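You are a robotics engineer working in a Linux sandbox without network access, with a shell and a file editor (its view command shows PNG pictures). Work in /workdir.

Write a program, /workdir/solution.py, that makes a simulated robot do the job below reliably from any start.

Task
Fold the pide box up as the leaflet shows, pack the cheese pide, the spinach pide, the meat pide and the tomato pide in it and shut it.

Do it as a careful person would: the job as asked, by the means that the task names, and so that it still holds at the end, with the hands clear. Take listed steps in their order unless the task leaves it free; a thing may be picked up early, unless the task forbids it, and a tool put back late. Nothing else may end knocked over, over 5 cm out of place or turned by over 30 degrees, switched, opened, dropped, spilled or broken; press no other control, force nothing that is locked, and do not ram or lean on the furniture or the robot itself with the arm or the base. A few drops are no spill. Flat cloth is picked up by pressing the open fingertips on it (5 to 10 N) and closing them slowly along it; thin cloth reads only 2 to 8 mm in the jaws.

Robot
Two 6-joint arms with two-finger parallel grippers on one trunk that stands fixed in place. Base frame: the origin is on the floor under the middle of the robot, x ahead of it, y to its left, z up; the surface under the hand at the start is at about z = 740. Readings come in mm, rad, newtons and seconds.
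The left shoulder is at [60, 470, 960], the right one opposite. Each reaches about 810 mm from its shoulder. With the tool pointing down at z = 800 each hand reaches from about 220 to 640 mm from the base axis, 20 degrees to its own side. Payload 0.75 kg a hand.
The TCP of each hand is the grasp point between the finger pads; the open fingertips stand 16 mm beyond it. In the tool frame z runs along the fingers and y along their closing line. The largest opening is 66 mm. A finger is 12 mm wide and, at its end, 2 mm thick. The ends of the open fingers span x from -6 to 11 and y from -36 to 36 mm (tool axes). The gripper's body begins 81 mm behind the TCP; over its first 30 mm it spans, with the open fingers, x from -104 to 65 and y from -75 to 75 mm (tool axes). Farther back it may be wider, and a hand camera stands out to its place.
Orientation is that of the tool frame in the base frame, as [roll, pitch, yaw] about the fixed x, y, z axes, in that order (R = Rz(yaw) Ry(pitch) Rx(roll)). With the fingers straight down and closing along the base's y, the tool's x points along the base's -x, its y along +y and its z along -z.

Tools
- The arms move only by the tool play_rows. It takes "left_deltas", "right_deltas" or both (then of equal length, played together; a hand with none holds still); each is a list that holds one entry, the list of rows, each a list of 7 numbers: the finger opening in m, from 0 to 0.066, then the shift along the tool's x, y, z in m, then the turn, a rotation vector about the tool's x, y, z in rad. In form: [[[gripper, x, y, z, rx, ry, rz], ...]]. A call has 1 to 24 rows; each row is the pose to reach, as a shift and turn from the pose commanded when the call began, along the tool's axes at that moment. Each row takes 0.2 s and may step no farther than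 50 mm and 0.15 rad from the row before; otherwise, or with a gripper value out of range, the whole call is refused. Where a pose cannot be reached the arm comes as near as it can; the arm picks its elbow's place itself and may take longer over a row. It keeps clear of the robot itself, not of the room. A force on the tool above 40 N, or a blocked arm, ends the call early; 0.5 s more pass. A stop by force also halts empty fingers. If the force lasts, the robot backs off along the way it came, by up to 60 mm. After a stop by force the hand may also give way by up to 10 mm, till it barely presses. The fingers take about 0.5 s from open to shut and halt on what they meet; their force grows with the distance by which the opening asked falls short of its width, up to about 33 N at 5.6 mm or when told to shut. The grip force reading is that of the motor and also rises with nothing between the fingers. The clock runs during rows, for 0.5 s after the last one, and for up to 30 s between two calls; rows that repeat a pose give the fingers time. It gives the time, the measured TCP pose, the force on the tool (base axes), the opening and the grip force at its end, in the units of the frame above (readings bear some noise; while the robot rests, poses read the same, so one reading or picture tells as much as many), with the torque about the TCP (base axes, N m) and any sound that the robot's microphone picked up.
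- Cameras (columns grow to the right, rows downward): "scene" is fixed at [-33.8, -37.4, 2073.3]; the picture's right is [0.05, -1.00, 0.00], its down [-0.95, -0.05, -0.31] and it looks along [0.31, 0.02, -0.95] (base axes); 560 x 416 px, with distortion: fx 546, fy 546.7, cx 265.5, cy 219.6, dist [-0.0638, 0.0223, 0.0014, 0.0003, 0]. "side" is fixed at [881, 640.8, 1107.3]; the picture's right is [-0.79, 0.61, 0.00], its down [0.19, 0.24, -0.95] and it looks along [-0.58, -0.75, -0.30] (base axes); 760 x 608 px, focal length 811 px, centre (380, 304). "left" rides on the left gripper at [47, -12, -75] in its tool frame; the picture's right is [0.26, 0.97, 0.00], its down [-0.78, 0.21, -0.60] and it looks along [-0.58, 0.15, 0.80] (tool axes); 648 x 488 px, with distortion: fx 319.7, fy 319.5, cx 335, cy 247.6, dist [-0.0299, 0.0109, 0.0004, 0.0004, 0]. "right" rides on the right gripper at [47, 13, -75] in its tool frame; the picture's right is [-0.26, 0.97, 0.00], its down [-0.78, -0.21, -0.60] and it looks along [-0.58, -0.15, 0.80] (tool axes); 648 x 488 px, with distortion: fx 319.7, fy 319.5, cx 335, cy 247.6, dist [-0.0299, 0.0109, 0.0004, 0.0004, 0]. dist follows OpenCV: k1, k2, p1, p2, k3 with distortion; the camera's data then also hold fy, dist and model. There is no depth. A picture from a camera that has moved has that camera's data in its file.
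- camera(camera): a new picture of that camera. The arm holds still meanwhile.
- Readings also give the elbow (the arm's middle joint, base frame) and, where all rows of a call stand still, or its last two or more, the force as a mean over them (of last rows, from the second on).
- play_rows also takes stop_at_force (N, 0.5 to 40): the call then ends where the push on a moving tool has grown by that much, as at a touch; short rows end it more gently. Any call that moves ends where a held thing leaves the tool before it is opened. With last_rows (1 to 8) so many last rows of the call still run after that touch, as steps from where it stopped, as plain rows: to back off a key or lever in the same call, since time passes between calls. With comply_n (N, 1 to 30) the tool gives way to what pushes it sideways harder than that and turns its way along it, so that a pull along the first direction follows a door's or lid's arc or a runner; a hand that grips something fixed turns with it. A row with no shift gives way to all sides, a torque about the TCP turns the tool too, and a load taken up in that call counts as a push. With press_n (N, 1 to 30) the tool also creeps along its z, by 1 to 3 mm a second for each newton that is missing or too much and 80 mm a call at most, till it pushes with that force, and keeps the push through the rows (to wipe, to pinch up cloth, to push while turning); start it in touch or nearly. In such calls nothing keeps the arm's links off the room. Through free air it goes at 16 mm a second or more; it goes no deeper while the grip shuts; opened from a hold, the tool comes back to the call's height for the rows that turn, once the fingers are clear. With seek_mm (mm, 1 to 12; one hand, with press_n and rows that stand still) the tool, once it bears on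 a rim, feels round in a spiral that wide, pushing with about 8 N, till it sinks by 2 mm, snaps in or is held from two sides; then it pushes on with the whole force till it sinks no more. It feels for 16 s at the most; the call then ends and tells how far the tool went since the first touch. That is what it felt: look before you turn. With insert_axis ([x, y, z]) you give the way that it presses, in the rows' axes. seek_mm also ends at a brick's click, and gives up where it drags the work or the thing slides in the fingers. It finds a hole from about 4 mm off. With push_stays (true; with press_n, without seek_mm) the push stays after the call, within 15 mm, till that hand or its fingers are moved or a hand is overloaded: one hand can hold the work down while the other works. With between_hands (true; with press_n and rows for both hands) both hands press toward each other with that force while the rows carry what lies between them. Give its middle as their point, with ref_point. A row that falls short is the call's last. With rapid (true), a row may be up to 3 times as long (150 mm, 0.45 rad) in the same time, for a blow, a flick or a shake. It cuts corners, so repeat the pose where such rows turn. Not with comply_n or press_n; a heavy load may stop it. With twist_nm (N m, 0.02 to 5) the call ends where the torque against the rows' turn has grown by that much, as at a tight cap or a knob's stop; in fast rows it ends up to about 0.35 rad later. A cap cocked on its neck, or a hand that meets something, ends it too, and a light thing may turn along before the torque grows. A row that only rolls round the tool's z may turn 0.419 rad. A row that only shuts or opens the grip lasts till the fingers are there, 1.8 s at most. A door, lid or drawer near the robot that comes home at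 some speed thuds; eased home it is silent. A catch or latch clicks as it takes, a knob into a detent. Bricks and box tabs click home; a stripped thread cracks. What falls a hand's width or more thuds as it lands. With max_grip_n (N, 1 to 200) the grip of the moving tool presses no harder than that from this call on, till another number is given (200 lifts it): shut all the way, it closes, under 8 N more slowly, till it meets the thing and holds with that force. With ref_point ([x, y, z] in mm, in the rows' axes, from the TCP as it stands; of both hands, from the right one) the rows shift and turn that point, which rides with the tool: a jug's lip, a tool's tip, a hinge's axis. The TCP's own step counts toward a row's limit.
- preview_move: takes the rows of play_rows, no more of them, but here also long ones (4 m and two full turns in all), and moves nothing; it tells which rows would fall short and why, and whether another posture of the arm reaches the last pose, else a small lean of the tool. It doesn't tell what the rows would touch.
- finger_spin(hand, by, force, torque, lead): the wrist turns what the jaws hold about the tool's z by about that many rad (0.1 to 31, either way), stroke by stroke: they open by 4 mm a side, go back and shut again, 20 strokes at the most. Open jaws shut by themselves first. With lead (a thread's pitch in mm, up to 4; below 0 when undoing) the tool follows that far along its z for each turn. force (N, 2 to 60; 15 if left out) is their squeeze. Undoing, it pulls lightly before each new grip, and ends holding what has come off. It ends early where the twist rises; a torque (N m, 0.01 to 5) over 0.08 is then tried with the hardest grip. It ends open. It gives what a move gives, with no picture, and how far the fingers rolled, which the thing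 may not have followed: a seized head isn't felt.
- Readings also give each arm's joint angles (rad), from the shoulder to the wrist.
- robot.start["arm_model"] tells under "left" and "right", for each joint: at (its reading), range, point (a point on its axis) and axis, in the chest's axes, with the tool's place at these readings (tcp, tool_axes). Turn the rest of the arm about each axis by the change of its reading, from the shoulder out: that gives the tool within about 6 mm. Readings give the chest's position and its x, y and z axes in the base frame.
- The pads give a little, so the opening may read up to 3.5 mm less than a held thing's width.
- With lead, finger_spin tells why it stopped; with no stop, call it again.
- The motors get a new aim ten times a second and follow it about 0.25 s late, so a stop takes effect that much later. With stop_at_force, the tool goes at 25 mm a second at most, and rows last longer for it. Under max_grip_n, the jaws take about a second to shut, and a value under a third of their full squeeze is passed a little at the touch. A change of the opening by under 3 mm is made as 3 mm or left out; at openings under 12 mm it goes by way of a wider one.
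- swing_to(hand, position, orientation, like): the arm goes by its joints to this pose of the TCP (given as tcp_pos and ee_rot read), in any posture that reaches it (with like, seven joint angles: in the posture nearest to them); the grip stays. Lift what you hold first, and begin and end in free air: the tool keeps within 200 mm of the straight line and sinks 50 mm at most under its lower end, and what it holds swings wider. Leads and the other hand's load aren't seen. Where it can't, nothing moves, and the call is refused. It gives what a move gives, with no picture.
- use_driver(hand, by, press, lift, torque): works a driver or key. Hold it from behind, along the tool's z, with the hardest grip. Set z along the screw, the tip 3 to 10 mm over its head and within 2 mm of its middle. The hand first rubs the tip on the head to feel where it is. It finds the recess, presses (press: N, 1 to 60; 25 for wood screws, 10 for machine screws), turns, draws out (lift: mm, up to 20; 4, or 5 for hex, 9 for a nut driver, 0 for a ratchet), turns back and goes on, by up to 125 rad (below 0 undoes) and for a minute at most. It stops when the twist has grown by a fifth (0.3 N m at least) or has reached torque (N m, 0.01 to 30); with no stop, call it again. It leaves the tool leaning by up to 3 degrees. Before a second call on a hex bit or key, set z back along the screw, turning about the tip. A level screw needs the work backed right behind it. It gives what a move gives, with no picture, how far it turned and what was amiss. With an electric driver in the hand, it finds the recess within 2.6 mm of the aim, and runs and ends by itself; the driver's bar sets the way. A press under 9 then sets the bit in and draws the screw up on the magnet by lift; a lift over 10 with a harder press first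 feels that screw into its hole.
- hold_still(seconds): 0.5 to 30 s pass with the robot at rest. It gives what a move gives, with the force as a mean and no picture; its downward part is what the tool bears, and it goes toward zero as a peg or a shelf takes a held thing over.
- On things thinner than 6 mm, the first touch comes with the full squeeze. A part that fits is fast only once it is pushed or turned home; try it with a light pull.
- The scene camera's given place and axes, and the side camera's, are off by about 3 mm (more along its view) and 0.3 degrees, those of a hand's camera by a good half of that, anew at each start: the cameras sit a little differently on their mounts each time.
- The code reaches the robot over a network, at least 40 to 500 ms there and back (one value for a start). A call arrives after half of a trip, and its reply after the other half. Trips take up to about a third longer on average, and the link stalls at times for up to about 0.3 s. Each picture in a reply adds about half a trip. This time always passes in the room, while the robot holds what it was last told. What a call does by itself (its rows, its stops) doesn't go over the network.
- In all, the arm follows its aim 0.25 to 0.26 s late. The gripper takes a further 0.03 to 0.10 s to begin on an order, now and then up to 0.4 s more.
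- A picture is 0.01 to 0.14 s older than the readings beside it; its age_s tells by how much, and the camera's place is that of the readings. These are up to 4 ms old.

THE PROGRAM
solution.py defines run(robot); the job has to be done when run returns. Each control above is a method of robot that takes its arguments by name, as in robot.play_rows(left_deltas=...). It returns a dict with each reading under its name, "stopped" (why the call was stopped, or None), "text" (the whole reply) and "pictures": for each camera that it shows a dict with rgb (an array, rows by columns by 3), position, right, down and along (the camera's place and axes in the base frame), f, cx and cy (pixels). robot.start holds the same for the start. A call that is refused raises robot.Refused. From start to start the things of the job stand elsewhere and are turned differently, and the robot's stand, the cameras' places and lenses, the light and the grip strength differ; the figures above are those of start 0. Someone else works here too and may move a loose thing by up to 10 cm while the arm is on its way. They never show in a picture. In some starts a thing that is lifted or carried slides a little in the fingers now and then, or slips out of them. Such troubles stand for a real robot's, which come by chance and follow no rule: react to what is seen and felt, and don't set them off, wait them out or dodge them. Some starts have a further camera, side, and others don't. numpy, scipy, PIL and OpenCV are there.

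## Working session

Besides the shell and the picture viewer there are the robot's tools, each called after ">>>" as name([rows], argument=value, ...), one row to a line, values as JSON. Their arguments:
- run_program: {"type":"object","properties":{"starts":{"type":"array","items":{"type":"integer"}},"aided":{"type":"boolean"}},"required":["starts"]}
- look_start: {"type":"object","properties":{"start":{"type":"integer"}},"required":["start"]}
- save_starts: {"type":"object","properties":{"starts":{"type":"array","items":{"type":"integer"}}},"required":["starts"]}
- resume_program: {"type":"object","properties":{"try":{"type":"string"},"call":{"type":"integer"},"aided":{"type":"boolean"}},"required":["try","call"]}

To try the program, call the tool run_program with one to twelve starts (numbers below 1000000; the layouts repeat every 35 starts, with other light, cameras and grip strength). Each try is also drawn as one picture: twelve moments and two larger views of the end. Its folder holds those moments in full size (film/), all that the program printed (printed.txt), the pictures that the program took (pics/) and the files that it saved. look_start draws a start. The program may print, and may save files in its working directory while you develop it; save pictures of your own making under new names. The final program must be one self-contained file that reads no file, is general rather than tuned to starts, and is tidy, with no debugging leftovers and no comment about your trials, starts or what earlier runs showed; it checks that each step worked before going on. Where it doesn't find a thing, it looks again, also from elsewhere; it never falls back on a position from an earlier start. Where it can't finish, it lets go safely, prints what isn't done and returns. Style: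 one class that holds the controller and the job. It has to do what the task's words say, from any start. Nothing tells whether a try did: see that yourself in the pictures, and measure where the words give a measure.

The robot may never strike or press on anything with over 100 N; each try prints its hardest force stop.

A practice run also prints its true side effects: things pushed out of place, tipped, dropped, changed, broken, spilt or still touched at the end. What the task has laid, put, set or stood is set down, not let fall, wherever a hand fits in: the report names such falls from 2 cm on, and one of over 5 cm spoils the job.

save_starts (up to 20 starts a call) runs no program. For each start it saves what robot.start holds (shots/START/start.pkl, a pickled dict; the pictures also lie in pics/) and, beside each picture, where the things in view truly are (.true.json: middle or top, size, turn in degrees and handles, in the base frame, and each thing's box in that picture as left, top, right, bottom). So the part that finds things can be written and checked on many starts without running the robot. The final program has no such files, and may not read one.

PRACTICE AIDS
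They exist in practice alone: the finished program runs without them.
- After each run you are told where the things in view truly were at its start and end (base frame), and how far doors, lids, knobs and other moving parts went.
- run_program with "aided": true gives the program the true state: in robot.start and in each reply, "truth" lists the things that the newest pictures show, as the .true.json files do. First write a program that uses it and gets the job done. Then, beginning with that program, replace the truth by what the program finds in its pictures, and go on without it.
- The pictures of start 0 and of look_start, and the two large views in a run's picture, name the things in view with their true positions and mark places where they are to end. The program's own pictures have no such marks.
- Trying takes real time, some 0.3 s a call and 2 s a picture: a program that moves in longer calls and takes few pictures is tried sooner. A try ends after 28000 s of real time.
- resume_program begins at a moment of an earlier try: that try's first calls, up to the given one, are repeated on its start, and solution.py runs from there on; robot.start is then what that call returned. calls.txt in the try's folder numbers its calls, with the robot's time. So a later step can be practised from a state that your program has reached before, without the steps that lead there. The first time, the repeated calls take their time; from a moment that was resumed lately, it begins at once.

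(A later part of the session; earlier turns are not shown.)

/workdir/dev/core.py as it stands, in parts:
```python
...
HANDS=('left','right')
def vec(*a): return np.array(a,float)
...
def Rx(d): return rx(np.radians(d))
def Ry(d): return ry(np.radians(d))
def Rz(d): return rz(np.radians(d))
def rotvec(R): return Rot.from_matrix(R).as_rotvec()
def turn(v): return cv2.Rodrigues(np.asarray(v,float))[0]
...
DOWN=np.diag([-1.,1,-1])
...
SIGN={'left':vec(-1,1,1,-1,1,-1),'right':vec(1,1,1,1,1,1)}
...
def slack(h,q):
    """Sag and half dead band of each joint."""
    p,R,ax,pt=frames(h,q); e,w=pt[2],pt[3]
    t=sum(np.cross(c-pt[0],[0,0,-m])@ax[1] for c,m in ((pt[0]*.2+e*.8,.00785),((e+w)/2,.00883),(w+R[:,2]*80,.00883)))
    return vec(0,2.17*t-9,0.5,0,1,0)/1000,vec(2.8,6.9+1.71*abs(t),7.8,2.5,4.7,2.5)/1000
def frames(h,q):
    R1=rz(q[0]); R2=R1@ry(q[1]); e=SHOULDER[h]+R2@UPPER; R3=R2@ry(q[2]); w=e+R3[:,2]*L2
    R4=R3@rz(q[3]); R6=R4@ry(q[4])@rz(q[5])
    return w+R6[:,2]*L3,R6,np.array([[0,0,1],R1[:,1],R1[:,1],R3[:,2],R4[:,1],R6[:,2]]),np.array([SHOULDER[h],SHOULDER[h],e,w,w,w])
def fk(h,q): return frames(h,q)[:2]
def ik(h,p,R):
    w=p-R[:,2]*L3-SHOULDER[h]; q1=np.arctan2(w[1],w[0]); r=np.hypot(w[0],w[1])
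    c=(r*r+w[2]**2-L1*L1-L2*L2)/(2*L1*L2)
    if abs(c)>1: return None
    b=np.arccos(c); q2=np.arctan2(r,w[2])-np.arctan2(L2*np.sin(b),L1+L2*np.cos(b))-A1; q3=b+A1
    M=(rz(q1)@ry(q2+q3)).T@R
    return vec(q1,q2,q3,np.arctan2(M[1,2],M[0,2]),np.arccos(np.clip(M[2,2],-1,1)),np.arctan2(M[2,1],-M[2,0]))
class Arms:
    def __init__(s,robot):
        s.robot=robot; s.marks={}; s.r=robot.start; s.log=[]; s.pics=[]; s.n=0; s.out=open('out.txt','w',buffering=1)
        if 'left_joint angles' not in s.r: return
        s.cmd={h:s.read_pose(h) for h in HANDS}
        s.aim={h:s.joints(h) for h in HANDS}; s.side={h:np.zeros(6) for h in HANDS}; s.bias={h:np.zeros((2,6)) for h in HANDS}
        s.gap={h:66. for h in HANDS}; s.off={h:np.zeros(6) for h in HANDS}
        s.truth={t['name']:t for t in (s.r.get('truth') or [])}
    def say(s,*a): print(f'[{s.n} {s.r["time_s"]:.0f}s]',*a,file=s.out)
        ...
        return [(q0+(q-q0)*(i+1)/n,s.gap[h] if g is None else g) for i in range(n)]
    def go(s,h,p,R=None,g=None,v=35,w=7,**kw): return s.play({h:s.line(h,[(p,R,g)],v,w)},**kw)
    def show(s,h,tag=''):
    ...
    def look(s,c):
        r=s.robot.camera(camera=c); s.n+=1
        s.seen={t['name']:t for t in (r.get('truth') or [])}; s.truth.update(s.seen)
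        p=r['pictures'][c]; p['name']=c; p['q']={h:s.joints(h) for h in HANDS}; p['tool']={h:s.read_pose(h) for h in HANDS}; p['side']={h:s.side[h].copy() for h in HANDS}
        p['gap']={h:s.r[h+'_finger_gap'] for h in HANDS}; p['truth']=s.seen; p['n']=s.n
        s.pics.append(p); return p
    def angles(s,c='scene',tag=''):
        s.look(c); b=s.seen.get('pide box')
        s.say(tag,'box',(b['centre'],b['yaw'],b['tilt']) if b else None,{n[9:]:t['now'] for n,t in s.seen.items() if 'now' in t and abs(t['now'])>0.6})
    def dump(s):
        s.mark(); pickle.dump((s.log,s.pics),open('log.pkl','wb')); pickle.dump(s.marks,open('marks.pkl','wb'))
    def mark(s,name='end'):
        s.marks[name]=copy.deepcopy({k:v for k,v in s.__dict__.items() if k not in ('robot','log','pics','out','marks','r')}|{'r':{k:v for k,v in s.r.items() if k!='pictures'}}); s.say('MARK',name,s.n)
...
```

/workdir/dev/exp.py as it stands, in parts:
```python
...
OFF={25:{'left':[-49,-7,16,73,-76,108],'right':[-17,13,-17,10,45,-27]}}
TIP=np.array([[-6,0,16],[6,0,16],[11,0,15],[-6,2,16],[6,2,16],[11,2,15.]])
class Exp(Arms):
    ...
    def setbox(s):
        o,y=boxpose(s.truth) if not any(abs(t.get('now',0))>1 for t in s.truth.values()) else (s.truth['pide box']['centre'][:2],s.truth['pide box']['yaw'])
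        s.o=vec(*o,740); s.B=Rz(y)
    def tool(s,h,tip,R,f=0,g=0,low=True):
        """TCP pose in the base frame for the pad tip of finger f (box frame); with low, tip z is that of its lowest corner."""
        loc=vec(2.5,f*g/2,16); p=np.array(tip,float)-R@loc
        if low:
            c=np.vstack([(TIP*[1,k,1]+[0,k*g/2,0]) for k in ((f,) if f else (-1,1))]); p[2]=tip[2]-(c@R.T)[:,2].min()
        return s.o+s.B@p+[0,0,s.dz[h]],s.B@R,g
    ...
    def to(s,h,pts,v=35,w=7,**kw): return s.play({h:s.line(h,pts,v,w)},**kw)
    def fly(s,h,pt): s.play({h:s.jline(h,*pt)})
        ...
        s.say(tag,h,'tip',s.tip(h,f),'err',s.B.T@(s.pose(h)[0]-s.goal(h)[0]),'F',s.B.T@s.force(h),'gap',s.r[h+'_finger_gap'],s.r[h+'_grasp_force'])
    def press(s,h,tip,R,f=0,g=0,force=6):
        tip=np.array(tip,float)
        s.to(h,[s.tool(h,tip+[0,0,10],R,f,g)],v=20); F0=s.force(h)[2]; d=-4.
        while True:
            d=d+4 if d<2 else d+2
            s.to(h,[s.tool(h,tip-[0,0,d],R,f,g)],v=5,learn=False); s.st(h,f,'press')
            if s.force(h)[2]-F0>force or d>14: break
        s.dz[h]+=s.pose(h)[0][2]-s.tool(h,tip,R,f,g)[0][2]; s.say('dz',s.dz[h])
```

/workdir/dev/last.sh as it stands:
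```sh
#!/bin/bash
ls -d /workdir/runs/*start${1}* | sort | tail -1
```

View /tmp/v.png

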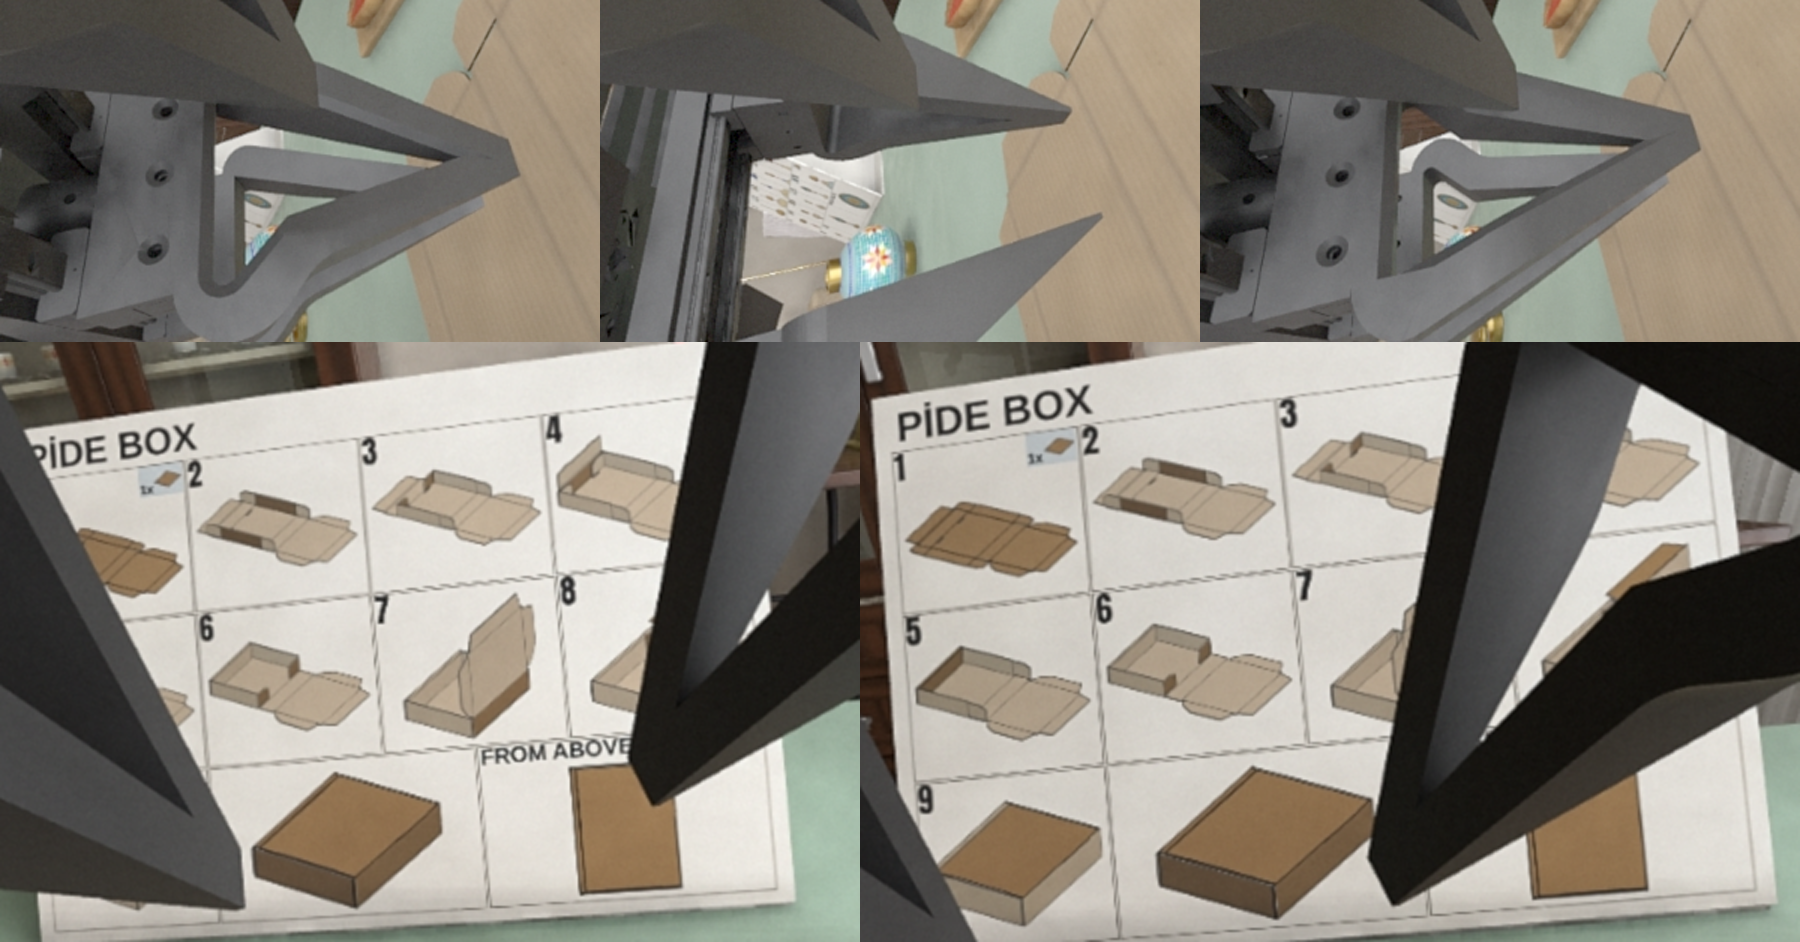

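```bash
cd /workdir; cat > /tmp/kp.py <<'E'
import pickle,sys
sys.path.insert(0,'/workdir/dev')
from core import *
np.set_printoptions(precision=2,suppress=True,linewidth=200)
def jac(h,q):
    p,R,ax,pt=frames(h,q); return np.vstack([np.cross(ax,p-pt).T/1000,ax.T])
for r in ['010_start25','011_start25']:
  d=pickle.load(open(f'/workdir/runs/{r}/log.pkl','rb'))[0]
  for h,aim,q,side,bias,W,l,c in d[:14]:
    print(h[0],'e',((q-aim)*1000).round().astype(int),'q-c',((q-c)*1000).round().astype(int),'tau',jac(h,q).T@W,'side',side.round().astype(int),'F',W[:3])
E
python3 /tmp/kp.py
```

```text
l e [-1  0 -4  5 -1 -6] q-c [  2 -12 -11   7   4  -8] tau [ 0.02 -0.93 -0.54  0.    0.05 -0.01] side [-1  1  1 -1 -1  1] F [ 0.1 -0.1  2.1]
l e [-1 -2  1  0  2  5] q-c [  1 -14  -9   6   7  -2] tau [ 0.22 -1.16 -1.08  0.01 -0.27  0.01] side [-1  1  1 -1 -1  1] F [ 1.4 -1.4  1.9]
l e [-1 -7  3  0  5 -2] q-c [  1 -21  -6   6  11  -5] tau [ 0.42 -2.99  0.06  0.05  1.07 -0.03] side [-1  1  1 -1 -1  1] F [-1.9  5.   8.6]
l e [ -3 -16   3   2   8  -3] q-c [ -1 -29  -4   8  14  -6] tau [-0.17 -4.94 -0.58 -0.09  1.28  0.01] side [-1  1  1 -1 -1  1] F [-3.4  5.4 13.1]
r e [ 3 -4 -2 -8 -1  7] q-c [  6  11  -9 -11   5  10] tau [-0.02 -0.1  -1.52  0.27 -0.61 -0.01] side [-1 -1  1  1 -1 -1] F [ 2.9  3.7 -0.4]
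r e [ -9  -2   5  13  -1 -19] q-c [ -3 -16  -4   4   4 -11] tau [-0.1  -0.42 -0.1   0.01  0.12 -0.01] side [-1  1  1  1 -1 -1] F [ 0.1 -0.6  1.5]
r e [ -9   1   2 -10   5   7] q-c [ -3 -15   4  -8   9   0] tau [-0.16 -0.63  0.02 -0.06  0.2  -0.04] side [-1  1  0  1 -1 -1] F [ 0.  -1.3  2.6]
r e [ -9 -11   3 -21   5  28] q-c [ -3 -27  10 -19   9  21] tau [-0.56 -3.6   4.6  -0.68  1.6   0.26] side [-1  1 -1  1 -1 -1] F [ -9.5 -15.3  22.8]
r e [-17  -8   7 -20  -1  14] q-c [-19 -24  16 -16   3   8] tau [-1.78 -2.3   4.39 -0.85  0.67  0.11] side [ 1  1 -1 -1 -1  1] F [ -5.1 -16.6  16.7]
r e [-16   4   4 -19  -1   7] q-c [-18  21  13 -15  -5   1] tau [-2.48  1.48  3.23 -0.84 -0.71  0.06] side [ 1 -1 -1 -1  1  1] F [  1.  -10.7  -0.4]
r e [ -1   0  -6 -13  -5  19] q-c [  5 -16 -11 -11 -10  13] tau [ 0.18 -0.62 -0.96  0.27  0.09  0.02] side [-1  1  1  1  1 -1] F [0.7 2.3 1. ]
r e [ -3   1  -3 -10   3   7] q-c [ -5 -15   6  -9   6   0] tau [ 0.54 -0.2   1.11 -0.32  0.58  0.  ] side [ 1  1 -1  1 -1 -1] F [-2.8 -2.   2.6]
r e [-17  -8   8 -11  -1  10] q-c [-19 -24  17  -7   3   4] tau [-2.21 -1.95  4.95 -0.97  0.36  0.13] side [ 1  1 -1 -1 -1  1] F [ -5.  -18.3  16.3]
r e [-13   5   1 -28  -4  21] q-c [-15  22  10 -24  -8  16] tau [-2.54  2.09  3.7  -0.92 -0.85  0.02] side [ 1 -1 -1 -1  1  1] F [  0.9 -11.3  -1.9]
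r e [-15   2   2 -39  -2  29] q-c [-17  19  11 -35  -6  24] tau [-2.8   1.59  4.06 -1.13 -0.61 -0.01] side [ 1 -1 -1 -1  1  1] F [  0.6 -13.3   0.5]
r e [-24   1  11 -19  -6   3] q-c [-26  17  20 -16 -10  -3] tau [-3.35  1.54  5.53 -1.44 -0.28  0.03] side [ 1 -1 -1 -1  1  1] F [ -0.6 -17.9   3. ]
r e [-32  -2  17 -39   1  16] q-c [-34 -15  26 -35   2  11] tau [-4.46  0.4   8.29 -1.97  0.61  0.15] side [ 1  1 -1 -1  0  1] F [ -3.7 -28.3  11.5]
r e [-35  -1  20 -40   3  19] q-c [-37  16  29 -36  -1  14] tau [-5.51  1.81  8.99 -2.17  0.18  0.2 ] side [ 1 -1 -1 -1  1  1] F [ -1.1 -29.8   7.6]
r e [-2  0 -4 -8 -3 11] q-c [  4 -16  -9  -6   1   4] tau [-0.21 -0.52 -0.86  0.08 -0.08 -0.04] side [-1  1  1  1 -1 -1] F [1.6 0.9 0.7]
r e [ -3  -3   1 -13   1  12] q-c [-5 14 10 -9 -3  7] tau [-0.09  1.25  1.14 -0.17 -0.03  0.03] side [ 1 -1 -1 -1  1  1] F [-0.6 -1.1 -3. ]
r e [-3  0 -4 -4 -1  6] q-c [  3 -16  -9  -2   3  -1] tau [-0.05 -0.5  -0.82  0.1  -0.01 -0.02] side [-1  1  1  1 -1 -1] F [1.2 1.2 0.7]
r e [ 1  1  0 -6 -1  8] q-c [ -1 -15   9  -2  -1   2] tau [ 0.04  0.28  1.47 -0.19  0.57  0.01] side [ 1  1 -1 -1  0  1] F [-1.8 -3.5  1. ]
r e [-2  2 -4 -9 -5 18] q-c [  4 -14  -9  -7  -1  11] tau [ 0.14 -0.6  -0.37  0.16  0.19  0.07] side [-1  1  1  1 -1 -1] F [-0.3  0.5  1.6]
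r e [-2  0  2 -9  1  3] q-c [ -4 -16  11  -5   4  -2] tau [-0.13  0.59  1.7  -0.2   0.56  0.04] side [ 1  1 -1 -1 -1  1] F [-1.5 -3.9  0.3]
r e [-5  2 -6 -8 -1 14] q-c [  1 -14 -11  -6   3   7] tau [ 0.06 -0.28 -0.33  0.07  0.03  0.01] side [-1  1  1  1 -1 -1] F [0.2 0.6 0.6]
r e [ -4  -1   3 -10  -1   3] q-c [ -6 -16  12  -8   3  -2] tau [ 0.22  0.36  1.47 -0.17  0.61  0.  ] side [ 1  1 -1  1 -1  1] F [-2.  -3.2  0.8]
```

```bash
cd /workdir; python3 -c "
import sys; sys.path.insert(0,'dev')
from core import *
np.set_printoptions(precision=1)
for s in list(range(0,35,2))+[17,25,70]:
    st=pickle.load(open(f'shots/{s}/start.pkl','rb')); o=[]
    for h in HANDS:
        R=Rot.from_euler('xyz',st[h+'_ee_rot']).as_matrix(); o+=[np.round(st[h+'_tcp_pos']),(rotvec(R@DOWN.T)*1000).round()]
    print(s,*o)
"
```

```text
0 [ 337.  109. 1029.] [11.  7. -2.] [ 264. -122. 1069.] [-9.  5.  2.]
2 [332. 123. 998.] [ 9.  7. -1.] [ 315. -161. 1069.] [-7.  9.  2.]
4 [ 329.  132. 1004.] [11.  7.  1.] [ 424. -225.  987.] [-7. 12.  2.]
6 [ 335.  116. 1048.] [11.  9. -1.] [ 446. -270.  995.] [-7.  9. -4.]
8 [ 342.   91. 1012.] [13.  9. -1.] [ 359. -215. 1069.] [-7.  9.  2.]
10 [ 375.  186. 1022.] [ 9.  9. -0.] [ 330. -129. 1010.] [-11.   7.   2.]
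12 [372. 192. 978.] [ 7.  9. -1.] [ 316. -159. 1049.] [-11.   7.   1.]
14 [329. 712. 967.] [-23.  26.   2.] [ 365. -205. 1016.] [-9.  9.  1.]
16 [ 367.  202. 1034.] [ 9.  7. -1.] [ 335. -114. 1046.] [-11.   7.   1.]
18 [ 324.  722. 1061.] [-23.  28.  -0.] [ 337. -109. 1002.] [-11.   9.   0.]
20 [ 326.  138. 1043.] [11.  7.  1.] [ 310. -732.  989.] [27. 24. -1.]
22 [ 372.  190. 1005.] [ 6.  9. -0.] [ 334. -120. 1003.] [-9.  7.  1.]
24 [344.  84. 976.] [ 9.  7. -1.] [ 364. -252. 1064.] [-5.  9. -1.]
26 [ 388.  226. 1021.] [ 9. 10. -2.] [ 338. -102. 1018.] [-11.   7.   0.]
28 [331. 710. 977.] [-25.  28.   2.] [ 335. -114. 1050.] [-11.   7.   2.]
30 [ 345.  697. 1059.] [-25.  30.   1.] [ 315. -161. 1060.] [-11.   7.   2.]
32 [368. 199. 974.] [ 9.  9. -2.] [ 336. -110. 1006.] [-9.  5.  2.]
34 [ 365.  204. 1030.] [ 7.  9. -2.] [345. -77. 976.] [-13.   7.   2.]
17 [370. 655. 952.] [-20.  32.  -0.] [ 358. -215. 1045.] [-4.  8.  2.]
25 [ 329.  131. 1059.] [11.  9.  1.] [ 385. -163.  986.] [-9.  9. -1.]
70 [ 328.  134. 1035.] [11.  7. -1.] [ 362. -209.  988.] [-8.  7.  4.]
```

```bash
cd /workdir; python3 - <<'E'
s=open('dev/core.py').read()
i=s.index('class Arms:')
head=s[:i]
body='''KP=vec(170,280,330,60,150,15)
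RUB=vec(0.15,0.7,1.2,0.18,0.35,0.02)
def jac(h,q):
    p,R,ax,pt=frames(h,q); return np.vstack([np.cross(ax,p-pt).T/1000,ax.T])
class Arms:
    def __init__(s,robot):
        s.robot=robot; s.marks={}; s.r=robot.start; s.log=[]; s.pics=[]; s.n=0; s.out=open('out.txt','w',buffering=1)
        if 'left_joint angles' not in s.r: return
        s.cmd={h:(s.read_pose(h)[0]+[0,0,3],DOWN) for h in HANDS}
        s.aim={h:s.joints(h) for h in HANDS}; s.side={h:np.zeros(6) for h in HANDS}; s.bias={h:np.zeros(12) for h in HANDS}
        s.cov={h:np.diag(np.r_[[.005]*3,[.003]*3,[.001,.005,.004,.002,.002,.001],[.001,.003,.002,.001,.001,.001]]**2) for h in HANDS}
        s.gap={h:66. for h in HANDS}; s.off={h:np.zeros(6) for h in HANDS}; s.load={h:np.zeros(3) for h in HANDS}; s.way={h:np.zeros(6) for h in HANDS}
        s.truth={t['name']:t for t in (s.r.get('truth') or [])}
    def say(s,*a): print(f'[{s.n} {s.r["time_s"]:.0f}s]',*a,file=s.out)
    def read_pose(s,h): return np.array(s.r[h+'_tcp_pos']),Rot.from_euler('xyz',s.r[h+'_ee_rot']).as_matrix()
    def joints(s,h): return np.array(s.r[h+'_joint angles'])[[0,1,3,4,5,6]]*SIGN[h]
    def force(s,h):
        """Force on the fingertips, with the joints' friction taken out."""
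        J=jac(h,s.joints(h)); t=J.T@np.r_[s.r[h+'_wrist_force'],s.r[h+'_torque']]+RUB*s.way[h]; w=1/(RUB*.4+.1)
        return np.linalg.lstsq(J[:3].T*w[:,None],t*w,rcond=None)[0]
    def error(s,h,q): return s.off[h]
    def true_fk(s,h,q): return fk(h,q+s.error(h,q))
    def true_ik(s,h,p,R):
        q=ik(h,p,R)
        if q is None: raise ValueError(f'{h} cannot reach {p}')
        return q-s.error(h,q-s.error(h,q))
    def pose(s,h): return s.true_fk(h,s.joints(h))
    def goal(s,h): return s.true_fk(h,s.aim[h])
    def give(s,h,q,F): return jac(h,q)[:3].T@F/KP
    def play(s,paths,learn=True,hold=0,**kw):
        """paths: hand -> [(joints, gap, force)], played together."""
        n=max(len(p) for p in paths.values()); seq={}; start={h:s.joints(h) for h in paths}
        for h,p in paths.items():
            p=list(p)+[p[-1]]*(n-len(p)+hold); seq[h]=[]; last=s.aim[h]+s.give(h,s.aim[h],s.load[h])
            for q,g,F in p:
                c=q+s.give(h,q,F); s.side[h]=np.clip(s.side[h]+(c-last)/0.0015,-1,1); last=c
                sag,band=slack(h,q); c=c-sag-s.bias[h][:6]+(band+s.bias[h][6:])*s.side[h]; c[2]=max(c[2],0.3)
                seq[h].append((*fk(h,c),g))
            s.aim[h],s.gap[h],s.load[h]=p[-1]
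        rows={h:[] for h in seq}; last={h:s.cmd[h] for h in seq}
        for i in range(n+hold):
            d={h:(seq[h][i][0]-last[h][0],rotvec(last[h][1].T@seq[h][i][1])) for h in seq}
            m=int(max(1,max(np.ceil(max(np.linalg.norm(a)/49,np.linalg.norm(b)/0.147)) for a,b in d.values())))
            for h in seq:
                rows[h]+=[(last[h][0]+d[h][0]*(k+1)/m,last[h][1]@turn(d[h][1]*(k+1)/m),seq[h][i][2]) for k in range(m)]; last[h]=seq[h][i][:2]
        n=len(next(iter(rows.values()))); per=int(np.ceil(n/np.ceil(n/24)))
        for i in range(0,n,per):
            a={}
            for h,p in rows.items():
                p0,R0=s.cmd[h]
                a[h+'_deltas']=[[[float(np.clip(g,0,66))/1000,*(R0.T@(q-p0)/1000),*rotvec(R0.T@R)] for q,R,g in p[i:i+per]]]
                s.cmd[h]=p[i:i+per][-1][:2]
                F=np.eye(18); F[:3,3:6]=np.cross(np.eye(3),s.cmd[h][0]-p0).T/1000; s.cov[h]=F@s.cov[h]@F.T
            s.r=s.robot.play_rows(**a,**kw); s.n+=1
            extra=[l for l in s.r['text'].split('\\n') if not l.split(':')[0] in s.r and 'allow a turn' not in l and 'stops so far' not in l]
            if extra or s.r['stopped']: s.say('   !!',s.r['stopped'],extra)
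            if s.r['stopped'] or 'out of reach' in s.r['text']:
                for h in rows:
                    s.cmd[h]=s.read_pose(h); s.aim[h]=s.joints(h); s.side[h]=np.zeros(6); s.load[h]=np.zeros(3)
                    s.cov[h][:6,:6]+=np.diag([.005]*3+[.015]*3)**2
                return False
        for h in rows:
            q=s.joints(h); moved=np.abs(q-start[h]); s.way[h]=np.where(moved>0.002,s.side[h],s.way[h]*(s.way[h]*s.side[h]>0))
            s.log.append((h,s.aim[h].copy(),q,s.side[h].copy(),s.bias[h].copy(),np.r_[s.r[h+'_wrist_force'],s.r[h+'_torque']],learn,ik(h,*s.cmd[h])))
            if learn and s.aim[h][2]>0.5 and not s.load[h].any(): s.learn(h,q,moved)
        return True
    def learn(s,h,q,moved):
        P=s.cov[h]; P[6:12,6:12]+=np.diag(vec(.5,2,2,.5,1,.5)/1000)**2*min(1,moved[:3].max()/.3)
        H=np.c_[np.linalg.inv(jac(h,q)),np.eye(6),-np.diag(s.side[h])]
        noise=np.where((moved>.004)&(abs(s.side[h])>.99),vec(1.5,1.5,2,3,2.5,3),vec(4,20,10,5,6,5))/1000
        K=P@H.T@np.linalg.inv(H@P@H.T+np.diag(noise**2)); x=K@(q-s.aim[h]); s.cov[h]=P-K@H@P
        s.cmd[h]=(s.cmd[h][0]+x[:3]*1000,turn(x[3:6])@s.cmd[h][1]); s.bias[h]=s.bias[h]+x[6:]
    def line(s,h,pts,v=35,w=7):
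        """pts: [(position, orientation, gap, force)], None keeps; straight tool paths, v mm and w degrees a row."""
        p0,R0=s.goal(h); g0=s.gap[h]; F0=s.load[h]; out=[]
        for p,R,g,*F in pts:
            p=p0 if p is None else np.array(p,float); R=R0 if R is None else R; g=g0 if g is None else g; F=np.array(F[0],float) if F else np.zeros(3)
            d=rotvec(R0.T@R); n=int(max(1,np.ceil(np.linalg.norm(p-p0)/v),np.ceil(np.degrees(np.linalg.norm(d))/w),np.ceil(np.linalg.norm(F-F0)/5)))
            out+=[(s.true_ik(h,p0+(p-p0)*t,R0@turn(d*t)),g0+(g-g0)*t,F0+(F-F0)*t) for t in np.arange(1,n+1)/n]
            p0,R0,g0,F0=p,R,g,F
        return out
    def jline(s,h,p,R,g=None,F=None,v=40):
        q0=s.aim[h]; q=s.true_ik(h,np.array(p,float),R); p0,R0=s.goal(h)
        n=int(max(1,np.ceil(np.linalg.norm(p-p0)/v),np.ceil(np.abs(q-q0).max()/0.125)))
        return [(q0+(q-q0)*(i+1)/n,s.gap[h] if g is None else g,np.zeros(3)) for i in range(n)]
'''
j=s.index('    def go(s,h')
open('dev/core.py','w').write(head+body+s[j:])
s=open('dev/exp.py').read()
s=s.replace("def tool(s,h,tip,R,f=0,g=0,low=True):","def tool(s,h,tip,R,f=0,g=0,F=(0,0,0),low=True):").replace("s.B@R,g\n","s.B@R,g,s.B@np.array(F,float)\n")
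s=s.replace("TIP=np.array([[-6,0,16],[6,0,16],[11,0,15],[-6,2,16],[6,2,16],[11,2,15.]])","TIP=np.array([[-4,0,16],[6,0,16],[-4,1.5,16],[6,1.5,16]])").replace("vec(2.5,","vec(1,")
i=s.index("    def press(")
s=s[:i]+'''    def press(s,h,tip,R,f=0,g=0,force=6,keep=0):
        tip=np.array(tip,float)
        s.to(h,[s.tool(h,tip+[0,0,14],R,f,g),s.tool(h,tip+[0,0,8],R,f,g)],v=20); s.st(h,f,'above'); d=-6.; F0=s.force(h)[2]
        while True:
            d+=2
            s.to(h,[s.tool(h,tip-[0,0,d],R,f,g)],v=5,learn=False); s.st(h,f,'press')
            if s.force(h)[2]-F0>force or d>14: break
        s.dz[h]+=s.pose(h)[0][2]-s.tool(h,tip,R,f,g)[0][2]; s.say('dz',s.dz[h])
        s.to(h,[s.tool(h,tip,R,f,g,(0,0,-keep))],learn=False); s.st(h,f,'keep')
'''
open('dev/exp.py','w').write(s)
E
cat > solution.py <<'E'
import sys; sys.path.insert(0,'/workdir/dev')
from exp import *
def run(robot):
    a=Exp(robot)
    try:
        L,Rr='left','right'
        RL=Rx(-10)@Rz(-90)@DOWN
        a.fly(L,a.tool(L,[20,70,120],RL,0,10)); a.st(L); a.press(L,[20,70,3],RL,0,10,force=3,keep=14)
        a.angles('scene'); a.setbox()
        R=Ry(15)@Rz(90)@DOWN; g=0; f=1
        a.fly(Rr,a.tool(Rr,[-150,-75,140],R,f,g)); a.st(Rr,f); a.look(Rr); a.to(Rr,[a.tool(Rr,[-168,-75,40],R,f,g)]); a.st(Rr,f)
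        a.press(Rr,[-168,-75,0],R,f,g,force=3,keep=2); a.mark('down'); a.look(Rr); a.look('side')
        def arc(al,F,r=49,Y=-75,dz=0):
            c,s=np.cos(np.radians(al)),np.sin(np.radians(al)); return a.tool(Rr,[-111.5-r*c-1.5*s-2.5,Y,1.45+r*s-1.5*c],R,f,g,(F*c,0,-F*s-dz))
        a.to(Rr,[arc(0,0,dz=2)],v=3,learn=False); a.st(Rr,f)
        a.to(Rr,[arc(0,10,dz=2)],v=3,learn=False); a.st(Rr,f); a.angles(Rr)
        for al in (10,20,35,50):
            a.to(Rr,[arc(al,8)],v=4,learn=False); a.st(Rr,f); a.angles(Rr)
        a.to(Rr,[arc(50,0),arc(50,0,r=62)],v=6,learn=False); a.st(Rr,f); a.angles(Rr)
    finally: a.dump()
E
```

```text
(no output)
```

>>> run_program(starts=[25], aided=true)

```text
start 25: the program ran to its end; ended at 35 s after 31 calls; force stops 0; side effects: pide box is still touched; picture: runs/014_start25/film.png
truly, at the start (base frame, mm): pide box middle [354.0, -22.0, 741.0], turned 13.0 degrees; cheese pide middle [562.0, -204.0, 763.0], turned 90.0 degrees; pide box inside top [353.0, -21.0, 743.0], turned 13.0 degrees; spinach pide middle [569.0, -50.0, 762.0], turned 85.0 degrees; meat pide middle [576.0, 103.0, 762.0], turned 89.0 degrees; tomato pide middle [584.0, 257.0, 763.0], turned 84.0 degrees; pide box wall top middle [385.0, -157.0, 741.0], turned to -0.0 degrees (shut 90.0, open 0.0); pide box inner wall middle [392.0, -183.0, 741.0], turned to -0.0 degrees (shut 90.0, open 0.0); pide box front wall middle [379.0, -130.0, 741.0], turned to -0.0 degrees (shut 90.0, open 0.0); pide box left front ear middle [248.0, -163.0, 741.0], turned to -0.0 degrees (shut 90.0, open 0.0); pide box right front ear middle [511.0, -101.0, 741.0], turned to -0.0 degrees (shut 90.0, open 0.0); pide box left side middle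 [222.0, -53.0, 741.0], turned to 0.0 degrees (shut 90.0, open 0.0); pide box back wall middle [328.0, 86.0, 741.0], turned to -0.0 degrees (shut 90.0, open 0.0); pide box right side middle [486.0, 9.0, 741.0], turned to 0.0 degrees (shut 90.0, open 0.0); pide box lid middle [304.0, 188.0, 741.0], turned to 0.0 degrees (shut 90.0, open 0.0); pide box right back ear middle [460.0, 116.0, 741.0], turned to 0.0 degrees (shut 90.0, open 0.0)
truly, at the end (base frame, mm): pide box middle [356.0, -23.0, 741.0], turned 14.0 degrees; cheese pide middle [565.0, -204.0, 763.0], turned 91.0 degrees; pide box inside top [356.0, -21.0, 743.0], turned 14.0 degrees; spinach pide middle [571.0, -50.0, 762.0], turned 86.0 degrees; meat pide middle [578.0, 103.0, 762.0], turned 90.0 degrees; tomato pide middle [584.0, 257.0, 763.0], turned 85.0 degrees; pide box back wall middle [330.0, 85.0, 741.0], turned to 0.1 degrees (shut 90.0, open 0.0); pide box left front ear middle [251.0, -164.0, 742.0], turned to -0.0 degrees (shut 90.0, open 0.0); pide box left side middle [224.0, -55.0, 742.0], turned to 0.8 degrees (shut 90.0, open 0.0); pide box right back ear middle [462.0, 117.0, 742.0], turned to 0.1 degrees (shut 90.0, open 0.0); pide box right side middle [488.0, 9.0, 742.0], turned to 0.1 degrees (shut 90.0, open 0.0); pide box lid middle [305.0, 188.0, 742.0], turned to -0.1 degrees (shut 90.0, open 0.0); pide box left back ear middle [199.0, 53.0, 742.0], turned to 0.1 degrees (shut 90.0, open 0.0); pide box front wall middle [382.0, -130.0, 742.0], turned to -0.0 degrees (shut 90.0, open 0.0); pide box wall top middle [389.0, -157.0, 742.0], turned to -0.0 degrees (shut 90.0, open 0.0); pide box right lid wing middle [427.0, 220.0, 742.0], turned to 0.0 degrees (shut 90.0, open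 0.0)
truly, parts that move: pide box wall top turns from 90 (shut) to 0 (open) degrees: -0 at the start, -0 to -0 on the way, -0 at the end; pide box inner wall turns from 90 (shut) to 0 (open) degrees: -0 at the start, -0 to -0 on the way, -0 at the end; pide box front wall turns from 90 (shut) to 0 (open) degrees: -0 at the start, -0 to -0 on the way, -0 at the end; pide box left front ear turns from 90 (shut) to 0 (open) degrees: -0 at the start, -0 to -0 on the way, -0 at the end; pide box right front ear turns from 90 (shut) to 0 (open) degrees: -0 at the start, -0 to -0 on the way, -0 at the end; pide box left side turns from 90 (shut) to 0 (open) degrees: 0 at the start, 0 to 0.8 on the way, 0.8 at the end; pide box back wall turns from 90 (shut) to 0 (open) degrees: -0 at the start, -0 to 0.1 on the way, 0.1 at the end; pide box right side turns from 90 (shut) to 0 (open) degrees: 0 at the start, 0 to 0.1 on the way, 0.1 at the end
```

```bash
cd /workdir; cat $(dev/last.sh)/out.txt
```

```text
[1 3s]  left tip [ 18.6   71.   116.63] err [-1.28  0.82 -4.22] F [ 0.23 -0.72  0.17] gap 10.1 0.1
[2 5s] above left tip [19.91 72.17 11.23] err [-0.08  2.1  -0.63] F [ 0.78 -0.55 -0.14] gap 10.1 0.1
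[3 6s] press left tip [19.   73.59  6.2 ] err [-0.93  3.42 -1.65] F [-0.75  4.38  0.86] gap 10.1 0.0
[4 7s] press left tip [20.25 73.41  6.29] err [0.29 3.28 0.44] F [-2.43  3.62  2.35] gap 10.1 0.1
[5 8s] press left tip [20.32 72.96  6.37] err [0.36 2.87 2.51] F [-1.83  3.27  5.45] gap 10.1 0.0
[5 8s] dz 2.5088499447557524
[6 9s] keep left tip [19.96 72.4   3.89] err [-0.04  2.32  0.03] F [-1.51  2.31 15.12] gap 10.1 0.0
[7 9s]  box ([354.0, -23.0, 741.0], 13.0, 0) {}
[8 13s]  right tip [-150.03  -75.5   140.23] err [-0.07 -0.4   0.24] F [2.9  2.96 0.53] gap 0.0 18.9
[10 15s]  right tip [-168.8   -76.04   38.22] err [-0.74 -0.92 -1.8 ] F [ 1.14  1.98 -1.63] gap 0.0 18.9
[11 16s] above right tip [-168.13  -75.43    7.07] err [-0.13 -0.33 -0.94] F [ 0.73 -0.06 -0.95] gap 0.0 18.3
[12 17s] press right tip [-168.15  -73.61    4.23] err [-0.15  1.35  0.23] F [ 0.4   2.15 -0.52] gap 0.0 18.4
[13 18s] press right tip [-169.12  -74.85    1.19] err [-1.08  0.18 -0.83] F [ 0.36  0.33 -1.66] gap 0.0 18.9
[14 19s] press right tip [-169.07  -74.94   -0.04] err [-1.03  0.09 -0.05] F [-0.11  0.18  0.02] gap 0.0 18.6
[15 20s] press right tip [-169.57  -75.54   -1.44] err [-1.48 -0.48  0.53] F [-1.61 -1.04  2.54] gap 0.0 19.1
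[15 20s] dz -1.4736715416665902
[16 21s] keep right tip [-169.57  -75.54    0.03] err [-1.48 -0.48 -0.  ] F [-0.69 -1.25  9.16] gap 0.0 19.0
[16 21s] MARK down 16
[19 23s]  right tip [-166.43  -75.76   -0.04] err [-3.33 -0.69 -0.03] F [-7.45 -3.35  4.36] gap 0.0 18.7
[20 24s]  right tip [-159.9   -77.52    0.55] err [ 3.06 -2.49  0.61] F [-8.6  -2.06 -3.48] gap 0.0 19.1
[21 24s]  box ([356.0, -23.0, 741.0], 14.0, 0) {}
[22 26s]  right tip [-153.76  -77.52    9.13] err [ 8.44 -2.62  0.73] F [-0.69 -0.33 -0.43] gap 0.0 18.8
[23 26s]  box ([356.0, -23.0, 741.0], 14.0, 0) {'left side': 0.8}
[24 28s]  right tip [-151.02  -77.67   17.16] err [ 9.25 -2.74  0.44] F [-1.24 -1.29 -0.07] gap 0.0 19.4
[25 28s]  box ([356.0, -23.0, 741.0], 14.0, 0) {'left side': 0.8}
[26 30s]  right tip [-147.75  -78.73   26.66] err [ 7.15 -3.73 -1.64] F [-0.9  -1.13  0.14] gap 0.0 18.9
[27 30s]  box ([356.0, -23.0, 741.0], 14.0, 0) {'left side': 0.8}
[28 32s]  right tip [-141.68  -79.89   34.47] err [ 4.87 -4.91 -3.53] F [ 0.13 -0.19 -0.68] gap 0.0 19.1
[29 32s]  box ([356.0, -23.0, 741.0], 14.0, 0) {'left side': 0.8}
[30 34s]  right tip [-153.46  -74.55   48.41] err [1.51 0.36 0.44] F [2.17 2.08 0.78] gap 0.0 18.7
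[31 34s]  box ([356.0, -23.0, 741.0], 14.0, 0) {'left side': 0.8}
[31 34s] MARK end 31
```

```bash
cd /workdir; cat >> dev/exp.py <<'E'
    def drag(s,spots,o,yaw,F=8,v=8):
        """spots: hand -> (tip, R, f, g) in the box frame; the hands already press there."""
        o0,y0=s.o.copy(),np.degrees(np.arctan2(s.B[1,0],s.B[0,0])); n=int(np.ceil(max(np.linalg.norm(vec(*o,740)-o0),abs(yaw-y0)*3)/v)); P={h:[] for h in spots}
        for t in np.arange(1,n+1)/n:
            s.o=o0+(vec(*o,740)-o0)*t; s.B=Rz(y0+(yaw-y0)*t)
            for h,sp in spots.items():
                p,R,g,f=s.tool(h,*sp,F=(0,0,-F)); P[h].append((s.true_ik(h,p,R),g,f))
        s.play(P,learn=False)
    def up(s,h,d=40): s.to(h,[(s.goal(h)[0],None,None),(s.goal(h)[0]+[0,0,d],None,None)],v=20)
E
cat > solution.py <<'E'
import sys; sys.path.insert(0,'/workdir/dev')
from exp import *
def run(robot):
    a=Exp(robot)
    try:
        L,Rr='left','right'
        R0=Rz(-90)@DOWN; R1=Rz(90)@DOWN
        sp={L:([0,200,3],R0,0,10),Rr:([0,-50,3],R1,0,10)}
        for h in sp:
            a.fly(h,a.tool(h,np.add(sp[h][0],[0,0,100]),*sp[h][1:])); a.press(h,*sp[h],force=3,keep=8)
        a.drag(sp,(310,50),3); a.st(L); a.st(Rr); a.angles('side'); a.up(L,80); a.angles('scene'); a.setbox(); a.mark('dragged')
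        a.to(Rr,[a.tool(Rr,*sp[Rr],F=(0,0,-15))]); a.st(Rr)
        R=Ry(7)@Rz(-90)@DOWN; g=50; f=1
        a.fly(L,a.tool(L,[166,60,80],R,f,g)); a.st(L,f)
        a.press(L,[166,60,0],R,f,g,force=3,keep=2); a.mark('down'); a.look(L)
        def arc(al,F,r=48.1,Y=60,dz=0):
            c,s=np.cos(np.radians(al)),np.sin(np.radians(al)); return a.tool(L,[111.5+r*c+0.5*s,Y,1.45+r*s-1.5*c],R,f,g,(-F*c,0,-F*s-dz))
        a.to(L,[arc(0,0,dz=2)],v=3,learn=False); a.st(L,f)
        a.to(L,[arc(0,8,dz=2)],v=3,learn=False); a.st(L,f); a.angles(L)
        for al in (10,20,35,50):
            a.to(L,[arc(al,7)],v=4,learn=False); a.st(L,f); a.angles(L)
        a.to(L,[arc(50,0),arc(50,0,r=62)],v=6,learn=False); a.st(L,f); a.angles(L)
    finally: a.dump()
E
```

```text
(no output)
```

>>> run_program(starts=[25], aided=true)

```text
start 25: the program ran to its end; ended at 48 s after 38 calls; force stops 0; side effects: pide box is still touched; picture: runs/015_start25/film.png
truly, at the start (base frame, mm): pide box middle [354.0, -22.0, 741.0], turned 13.0 degrees; cheese pide middle [562.0, -204.0, 763.0], turned 90.0 degrees; pide box inside top [353.0, -21.0, 743.0], turned 13.0 degrees; spinach pide middle [569.0, -50.0, 762.0], turned 85.0 degrees; meat pide middle [576.0, 103.0, 762.0], turned 89.0 degrees; tomato pide middle [584.0, 257.0, 763.0], turned 84.0 degrees; pide box wall top middle [385.0, -157.0, 741.0], turned to -0.0 degrees (shut 90.0, open 0.0); pide box inner wall middle [392.0, -183.0, 741.0], turned to -0.0 degrees (shut 90.0, open 0.0); pide box front wall middle [379.0, -130.0, 741.0], turned to -0.0 degrees (shut 90.0, open 0.0); pide box left front ear middle [248.0, -163.0, 741.0], turned to -0.0 degrees (shut 90.0, open 0.0); pide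 box right front ear middle [511.0, -101.0, 741.0], turned to -0.0 degrees (shut 90.0, open 0.0); pide box left side middle [222.0, -53.0, 741.0], turned to 0.0 degrees (shut 90.0, open 0.0); pide box back wall middle [328.0, 86.0, 741.0], turned to -0.0 degrees (shut 90.0, open 0.0); pide box right side middle [486.0, 9.0, 741.0], turned to 0.0 degrees (shut 90.0, open 0.0); pide box lid middle [304.0, 188.0, 741.0], turned to 0.0 degrees (shut 90.0, open 0.0); pide box right back ear middle [460.0, 116.0, 741.0], turned to 0.0 degrees (shut 90.0, open 0.0)
truly, at the end (base frame, mm): pide box middle [321.0, 27.0, 741.0], turned 9.0 degrees; cheese pide middle [562.0, -204.0, 763.0], turned 90.0 degrees; pide box inside top [321.0, 29.0, 743.0], turned 9.0 degrees; spinach pide middle [569.0, -50.0, 762.0], turned 85.0 degrees; meat pide middle [576.0, 103.0, 762.0], turned 89.0 degrees; tomato pide middle [584.0, 257.0, 763.0], turned 84.0 degrees; pide box front wall middle [339.0, -82.0, 742.0], turned to 0.0 degrees (shut 90.0, open 0.0); pide box right back ear middle [437.0, 158.0, 742.0], turned to 0.2 degrees (shut 90.0, open 0.0); pide box right side middle [455.0, 49.0, 742.0], turned to 0.7 degrees (shut 90.0, open 0.0); pide box wall top middle [343.0, -109.0, 742.0], turned to 0.0 degrees (shut 90.0, open 0.0); pide box inner wall middle [348.0, -136.0, 742.0], turned to -0.0 degrees (shut 90.0, open 0.0); pide box left side middle [187.0, 5.0, 742.0], turned to 0.2 degrees (shut 90.0, open 0.0); pide box left front ear middle [205.0, -106.0, 742.0], turned to 0.0 degrees (shut 90.0, open 0.0); pide box back wall middle [303.0, 137.0, 741.0], turned to 0.0 degrees (shut 90.0, open 0.0); pide box right front ear middle [473.0, -62.0, 742.0], turned to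 0.0 degrees (shut 90.0, open 0.0); pide board middle [573.0, 26.0, 746.0], turned 87.0 degrees
truly, parts that move: pide box wall top turns from 90 (shut) to 0 (open) degrees: -0 at the start, -0 to -0 on the way, 0 at the end; pide box inner wall turns from 90 (shut) to 0 (open) degrees: -0 at the start, -0 to -0 on the way, -0 at the end; pide box front wall turns from 90 (shut) to 0 (open) degrees: -0 at the start, -0 to -0 on the way, 0 at the end; pide box left front ear turns from 90 (shut) to 0 (open) degrees: -0 at the start, -0 to -0 on the way, 0 at the end; pide box right front ear turns from 90 (shut) to 0 (open) degrees: -0 at the start, -0 to -0 on the way, 0 at the end; pide box left side turns from 90 (shut) to 0 (open) degrees: 0 at the start, 0 to 0.2 on the way, 0.2 at the end; pide box back wall turns from 90 (shut) to 0 (open) degrees: -0 at the start, -0 to -0 on the way, 0 at the end; pide box right side turns from 90 (shut) to 0 (open) degrees: 0 at the start, 0 to 3.5 on the way, 0.7 at the end
```

```bash
cd /workdir; cat $(dev/last.sh)/out.txt
```

```text
[2 5s] above left tip [  0.53 202.29  11.84] err [0.58 2.24 0.83] F [ 1.13 -1.11 -0.48] gap 10.1 0.1
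[3 6s] press left tip [  0.65 202.07   6.03] err [ 0.68  2.06 -0.97] F [ 1.86 -0.21 -1.06] gap 10.1 0.0
[4 7s] press left tip [  0.65 202.07   4.48] err [ 0.68  2.05 -0.52] F [ 0.12 -0.22  0.43] gap 10.1 0.1
[5 8s] press left tip [  0.84 201.68   4.48] err [0.86 1.7  1.48] F [ 0.14  0.95 11.32] gap 10.1 0.1
[5 8s] dz 1.4778901241681979
[6 9s] keep left tip [  0.99 201.77   3.59] err [0.94 1.77 0.59] F [-1.37  0.25 12.3 ] gap 10.1 0.2
[8 14s] above right tip [ -0.88 -50.42   9.25] err [-0.9  -0.33 -1.76] F [-0.23  0.68 -0.05] gap 9.4 0.0
[9 15s] press right tip [ -1.69 -51.09   4.73] err [-1.65 -0.95 -2.28] F [-0.08 -0.71 -0.65] gap 9.4 0.1
[10 16s] press right tip [ -1.69 -51.09   3.22] err [-1.66 -0.95 -1.79] F [-0.02  0.44  0.05] gap 9.4 0.2
[11 17s] press right tip [ -1.87 -51.23   0.21] err [-1.82 -1.09 -2.8 ] F [-0.35 -1.1  -1.35] gap 9.4 0.0
[12 18s] press right tip [ -1.87 -51.23   0.21] err [-1.82 -1.09 -0.8 ] F [-1.89 -2.75  5.55] gap 9.4 0.1
[12 18s] dz -2.799674499737307
[13 19s] keep right tip [ -1.62 -51.4    2.51] err [-1.57 -1.31 -0.5 ] F [-2.67 -2.87 17.85] gap 9.4 0.0
[14 22s]  left tip [ -0.63 198.77   2.65] err [-0.67 -1.16 -0.34] F [ 0.49 -2.68  3.76] gap 10.1 0.1
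[14 22s]  right tip [  8.48 -58.59   2.65] err [ 8.3  -8.41 -0.36] F [ -1.22 -10.15  10.43] gap 8.7 0.2
[15 22s]  box ([322.0, 37.0, 741.0], 7.0, 0) {}
[17 25s]  box ([321.0, 39.0, 741.0], 7.0, 0) {}
[17 25s] MARK dragged 17
[18 26s]  right tip [ -6.61 -46.07   2.78] err [-6.54  3.86 -0.21] F [0.34 7.07 7.4 ] gap 9.4 0.2
[19 29s]  left tip [165.28  60.78  78.34] err [-0.73  0.7  -1.8 ] F [-5.73  5.88  0.02] gap 50.1 0.0
[20 31s] above left tip [165.85  60.44   6.63] err [-0.19  0.46 -1.53] F [ 0.65 -1.38  0.14] gap 50.1 0.1
[21 32s] press left tip [165.74  60.58   3.29] err [-0.31  0.64 -0.88] F [ 1.29 -0.86  0.02] gap 50.1 0.0
[22 33s] press left tip [165.75  60.7    1.62] err [-0.29  0.65 -0.55] F [0.81 0.09 0.74] gap 50.1 0.0
[23 34s] press left tip [166.22  60.26   0.5 ] err [0.14 0.24 0.28] F [ 0.67 -0.95  3.69] gap 50.1 0.1
[23 34s] dz 1.7573515765142247
[24 35s] keep left tip [166.95  60.83   0.54] err [1.13 0.8  0.24] F [ 0.89 -1.22  9.16] gap 49.5 0.1
[24 35s] MARK down 24
[26 37s]  left tip [161.7   61.47   0.59] err [1.86 1.4  0.43] F [ 7.64 -6.17 -0.08] gap 50.4 0.2
[27 38s]  left tip [159.92  61.73   1.12] err [-0.31  1.63  1.08] F [4.84 3.14 7.57] gap 51.3 3.3
[28 38s]  box ([325.0, 29.0, 741.0], 8.0, 0) {}
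[29 40s]  left tip [153.97  63.07   3.18] err [-5.06  2.74 -4.91] F [ 9.27 -3.09 -2.12] gap 50.8 2.0
[30 40s]  box ([322.0, 28.0, 741.0], 9.0, 0) {'right side': 3.5}
[31 41s]  left tip [145.94  58.05   9.89] err [-10.56  -2.    -6.29] F [ 4.57 -4.73 -2.  ] gap 50.1 0.1
[32 41s]  box ([321.0, 28.0, 741.0], 9.0, 0) {'right side': 0.7}
[33 43s]  left tip [141.26  58.12  19.76] err [-9.58 -1.81 -7.74] F [ 3.87 -3.8  -0.51] gap 50.1 0.0
[34 43s]  box ([321.0, 27.0, 741.0], 9.0, 0) {'right side': 0.7}
[35 45s]  left tip [134.72  60.04  28.4 ] err [-7.72  0.06 -8.62] F [ 6.81 -4.41 -1.44] gap 50.1 0.0
[36 45s]  box ([321.0, 27.0, 741.0], 9.0, 0) {'right side': 0.7}
[37 47s]  left tip [151.91  59.39  48.75] err [ 0.01 -0.65  0.46] F [-5.01  5.77 -0.42] gap 50.1 0.1
[38 47s]  box ([321.0, 27.0, 741.0], 9.0, 0) {'right side': 0.7}
[38 47s] MARK end 38
```

```bash
cd /workdir; cat > solution.py <<'E'
import sys; sys.path.insert(0,'/workdir/dev')
from exp import *
def run(robot):
    a=Exp(robot,resume=('015_start25','dragged'))
    try:
        L,Rr='left','right'
        R1=Rz(90)@DOWN; H=([-30,-10,3],R1,0,10)
        a.up(Rr,20); a.press(Rr,*H,force=3,keep=25); a.angles('scene'); a.setbox()
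        ph=a.goal(Rr)[0]
        def hold(F): return a.line(Rr,[(ph,None,None,a.B@vec(F,0,-25))])
        R=Ry(7)@Rz(-90)@DOWN; g=50; f=1
        a.fly(L,a.tool(L,[166,40,80],R,f,g)); a.st(L,f)
        a.press(L,[166,40,0],R,f,g,force=3,keep=2); a.mark('down'); a.look(L)
        def arc(al,F,r=48.1,Y=40,dz=0):
            c,s=np.cos(np.radians(al)),np.sin(np.radians(al)); return a.tool(L,[111.5+r*c+0.5*s,Y,1.45+r*s-1.5*c],R,f,g,(-F*c-3*s,0,-F*s-dz+3*c*(al>0)))
        a.to(L,[arc(0,0,dz=2)],v=3,learn=False); a.st(L,f)
        a.play({L:a.line(L,[arc(0,13,dz=2)]),Rr:hold(8)},learn=False); a.st(L,f); a.st(Rr); a.angles(L)
        for al in (5,10,20,35,50):
            a.to(L,[arc(al,11)],v=4,learn=False); a.st(L,f); a.angles(L)
        a.play({L:a.line(L,[arc(50,0),arc(50,0,r=62)],v=6),Rr:hold(0)},learn=False); a.st(L,f); a.angles(L)
    finally: a.dump()
E
```

```text
(no output)
```

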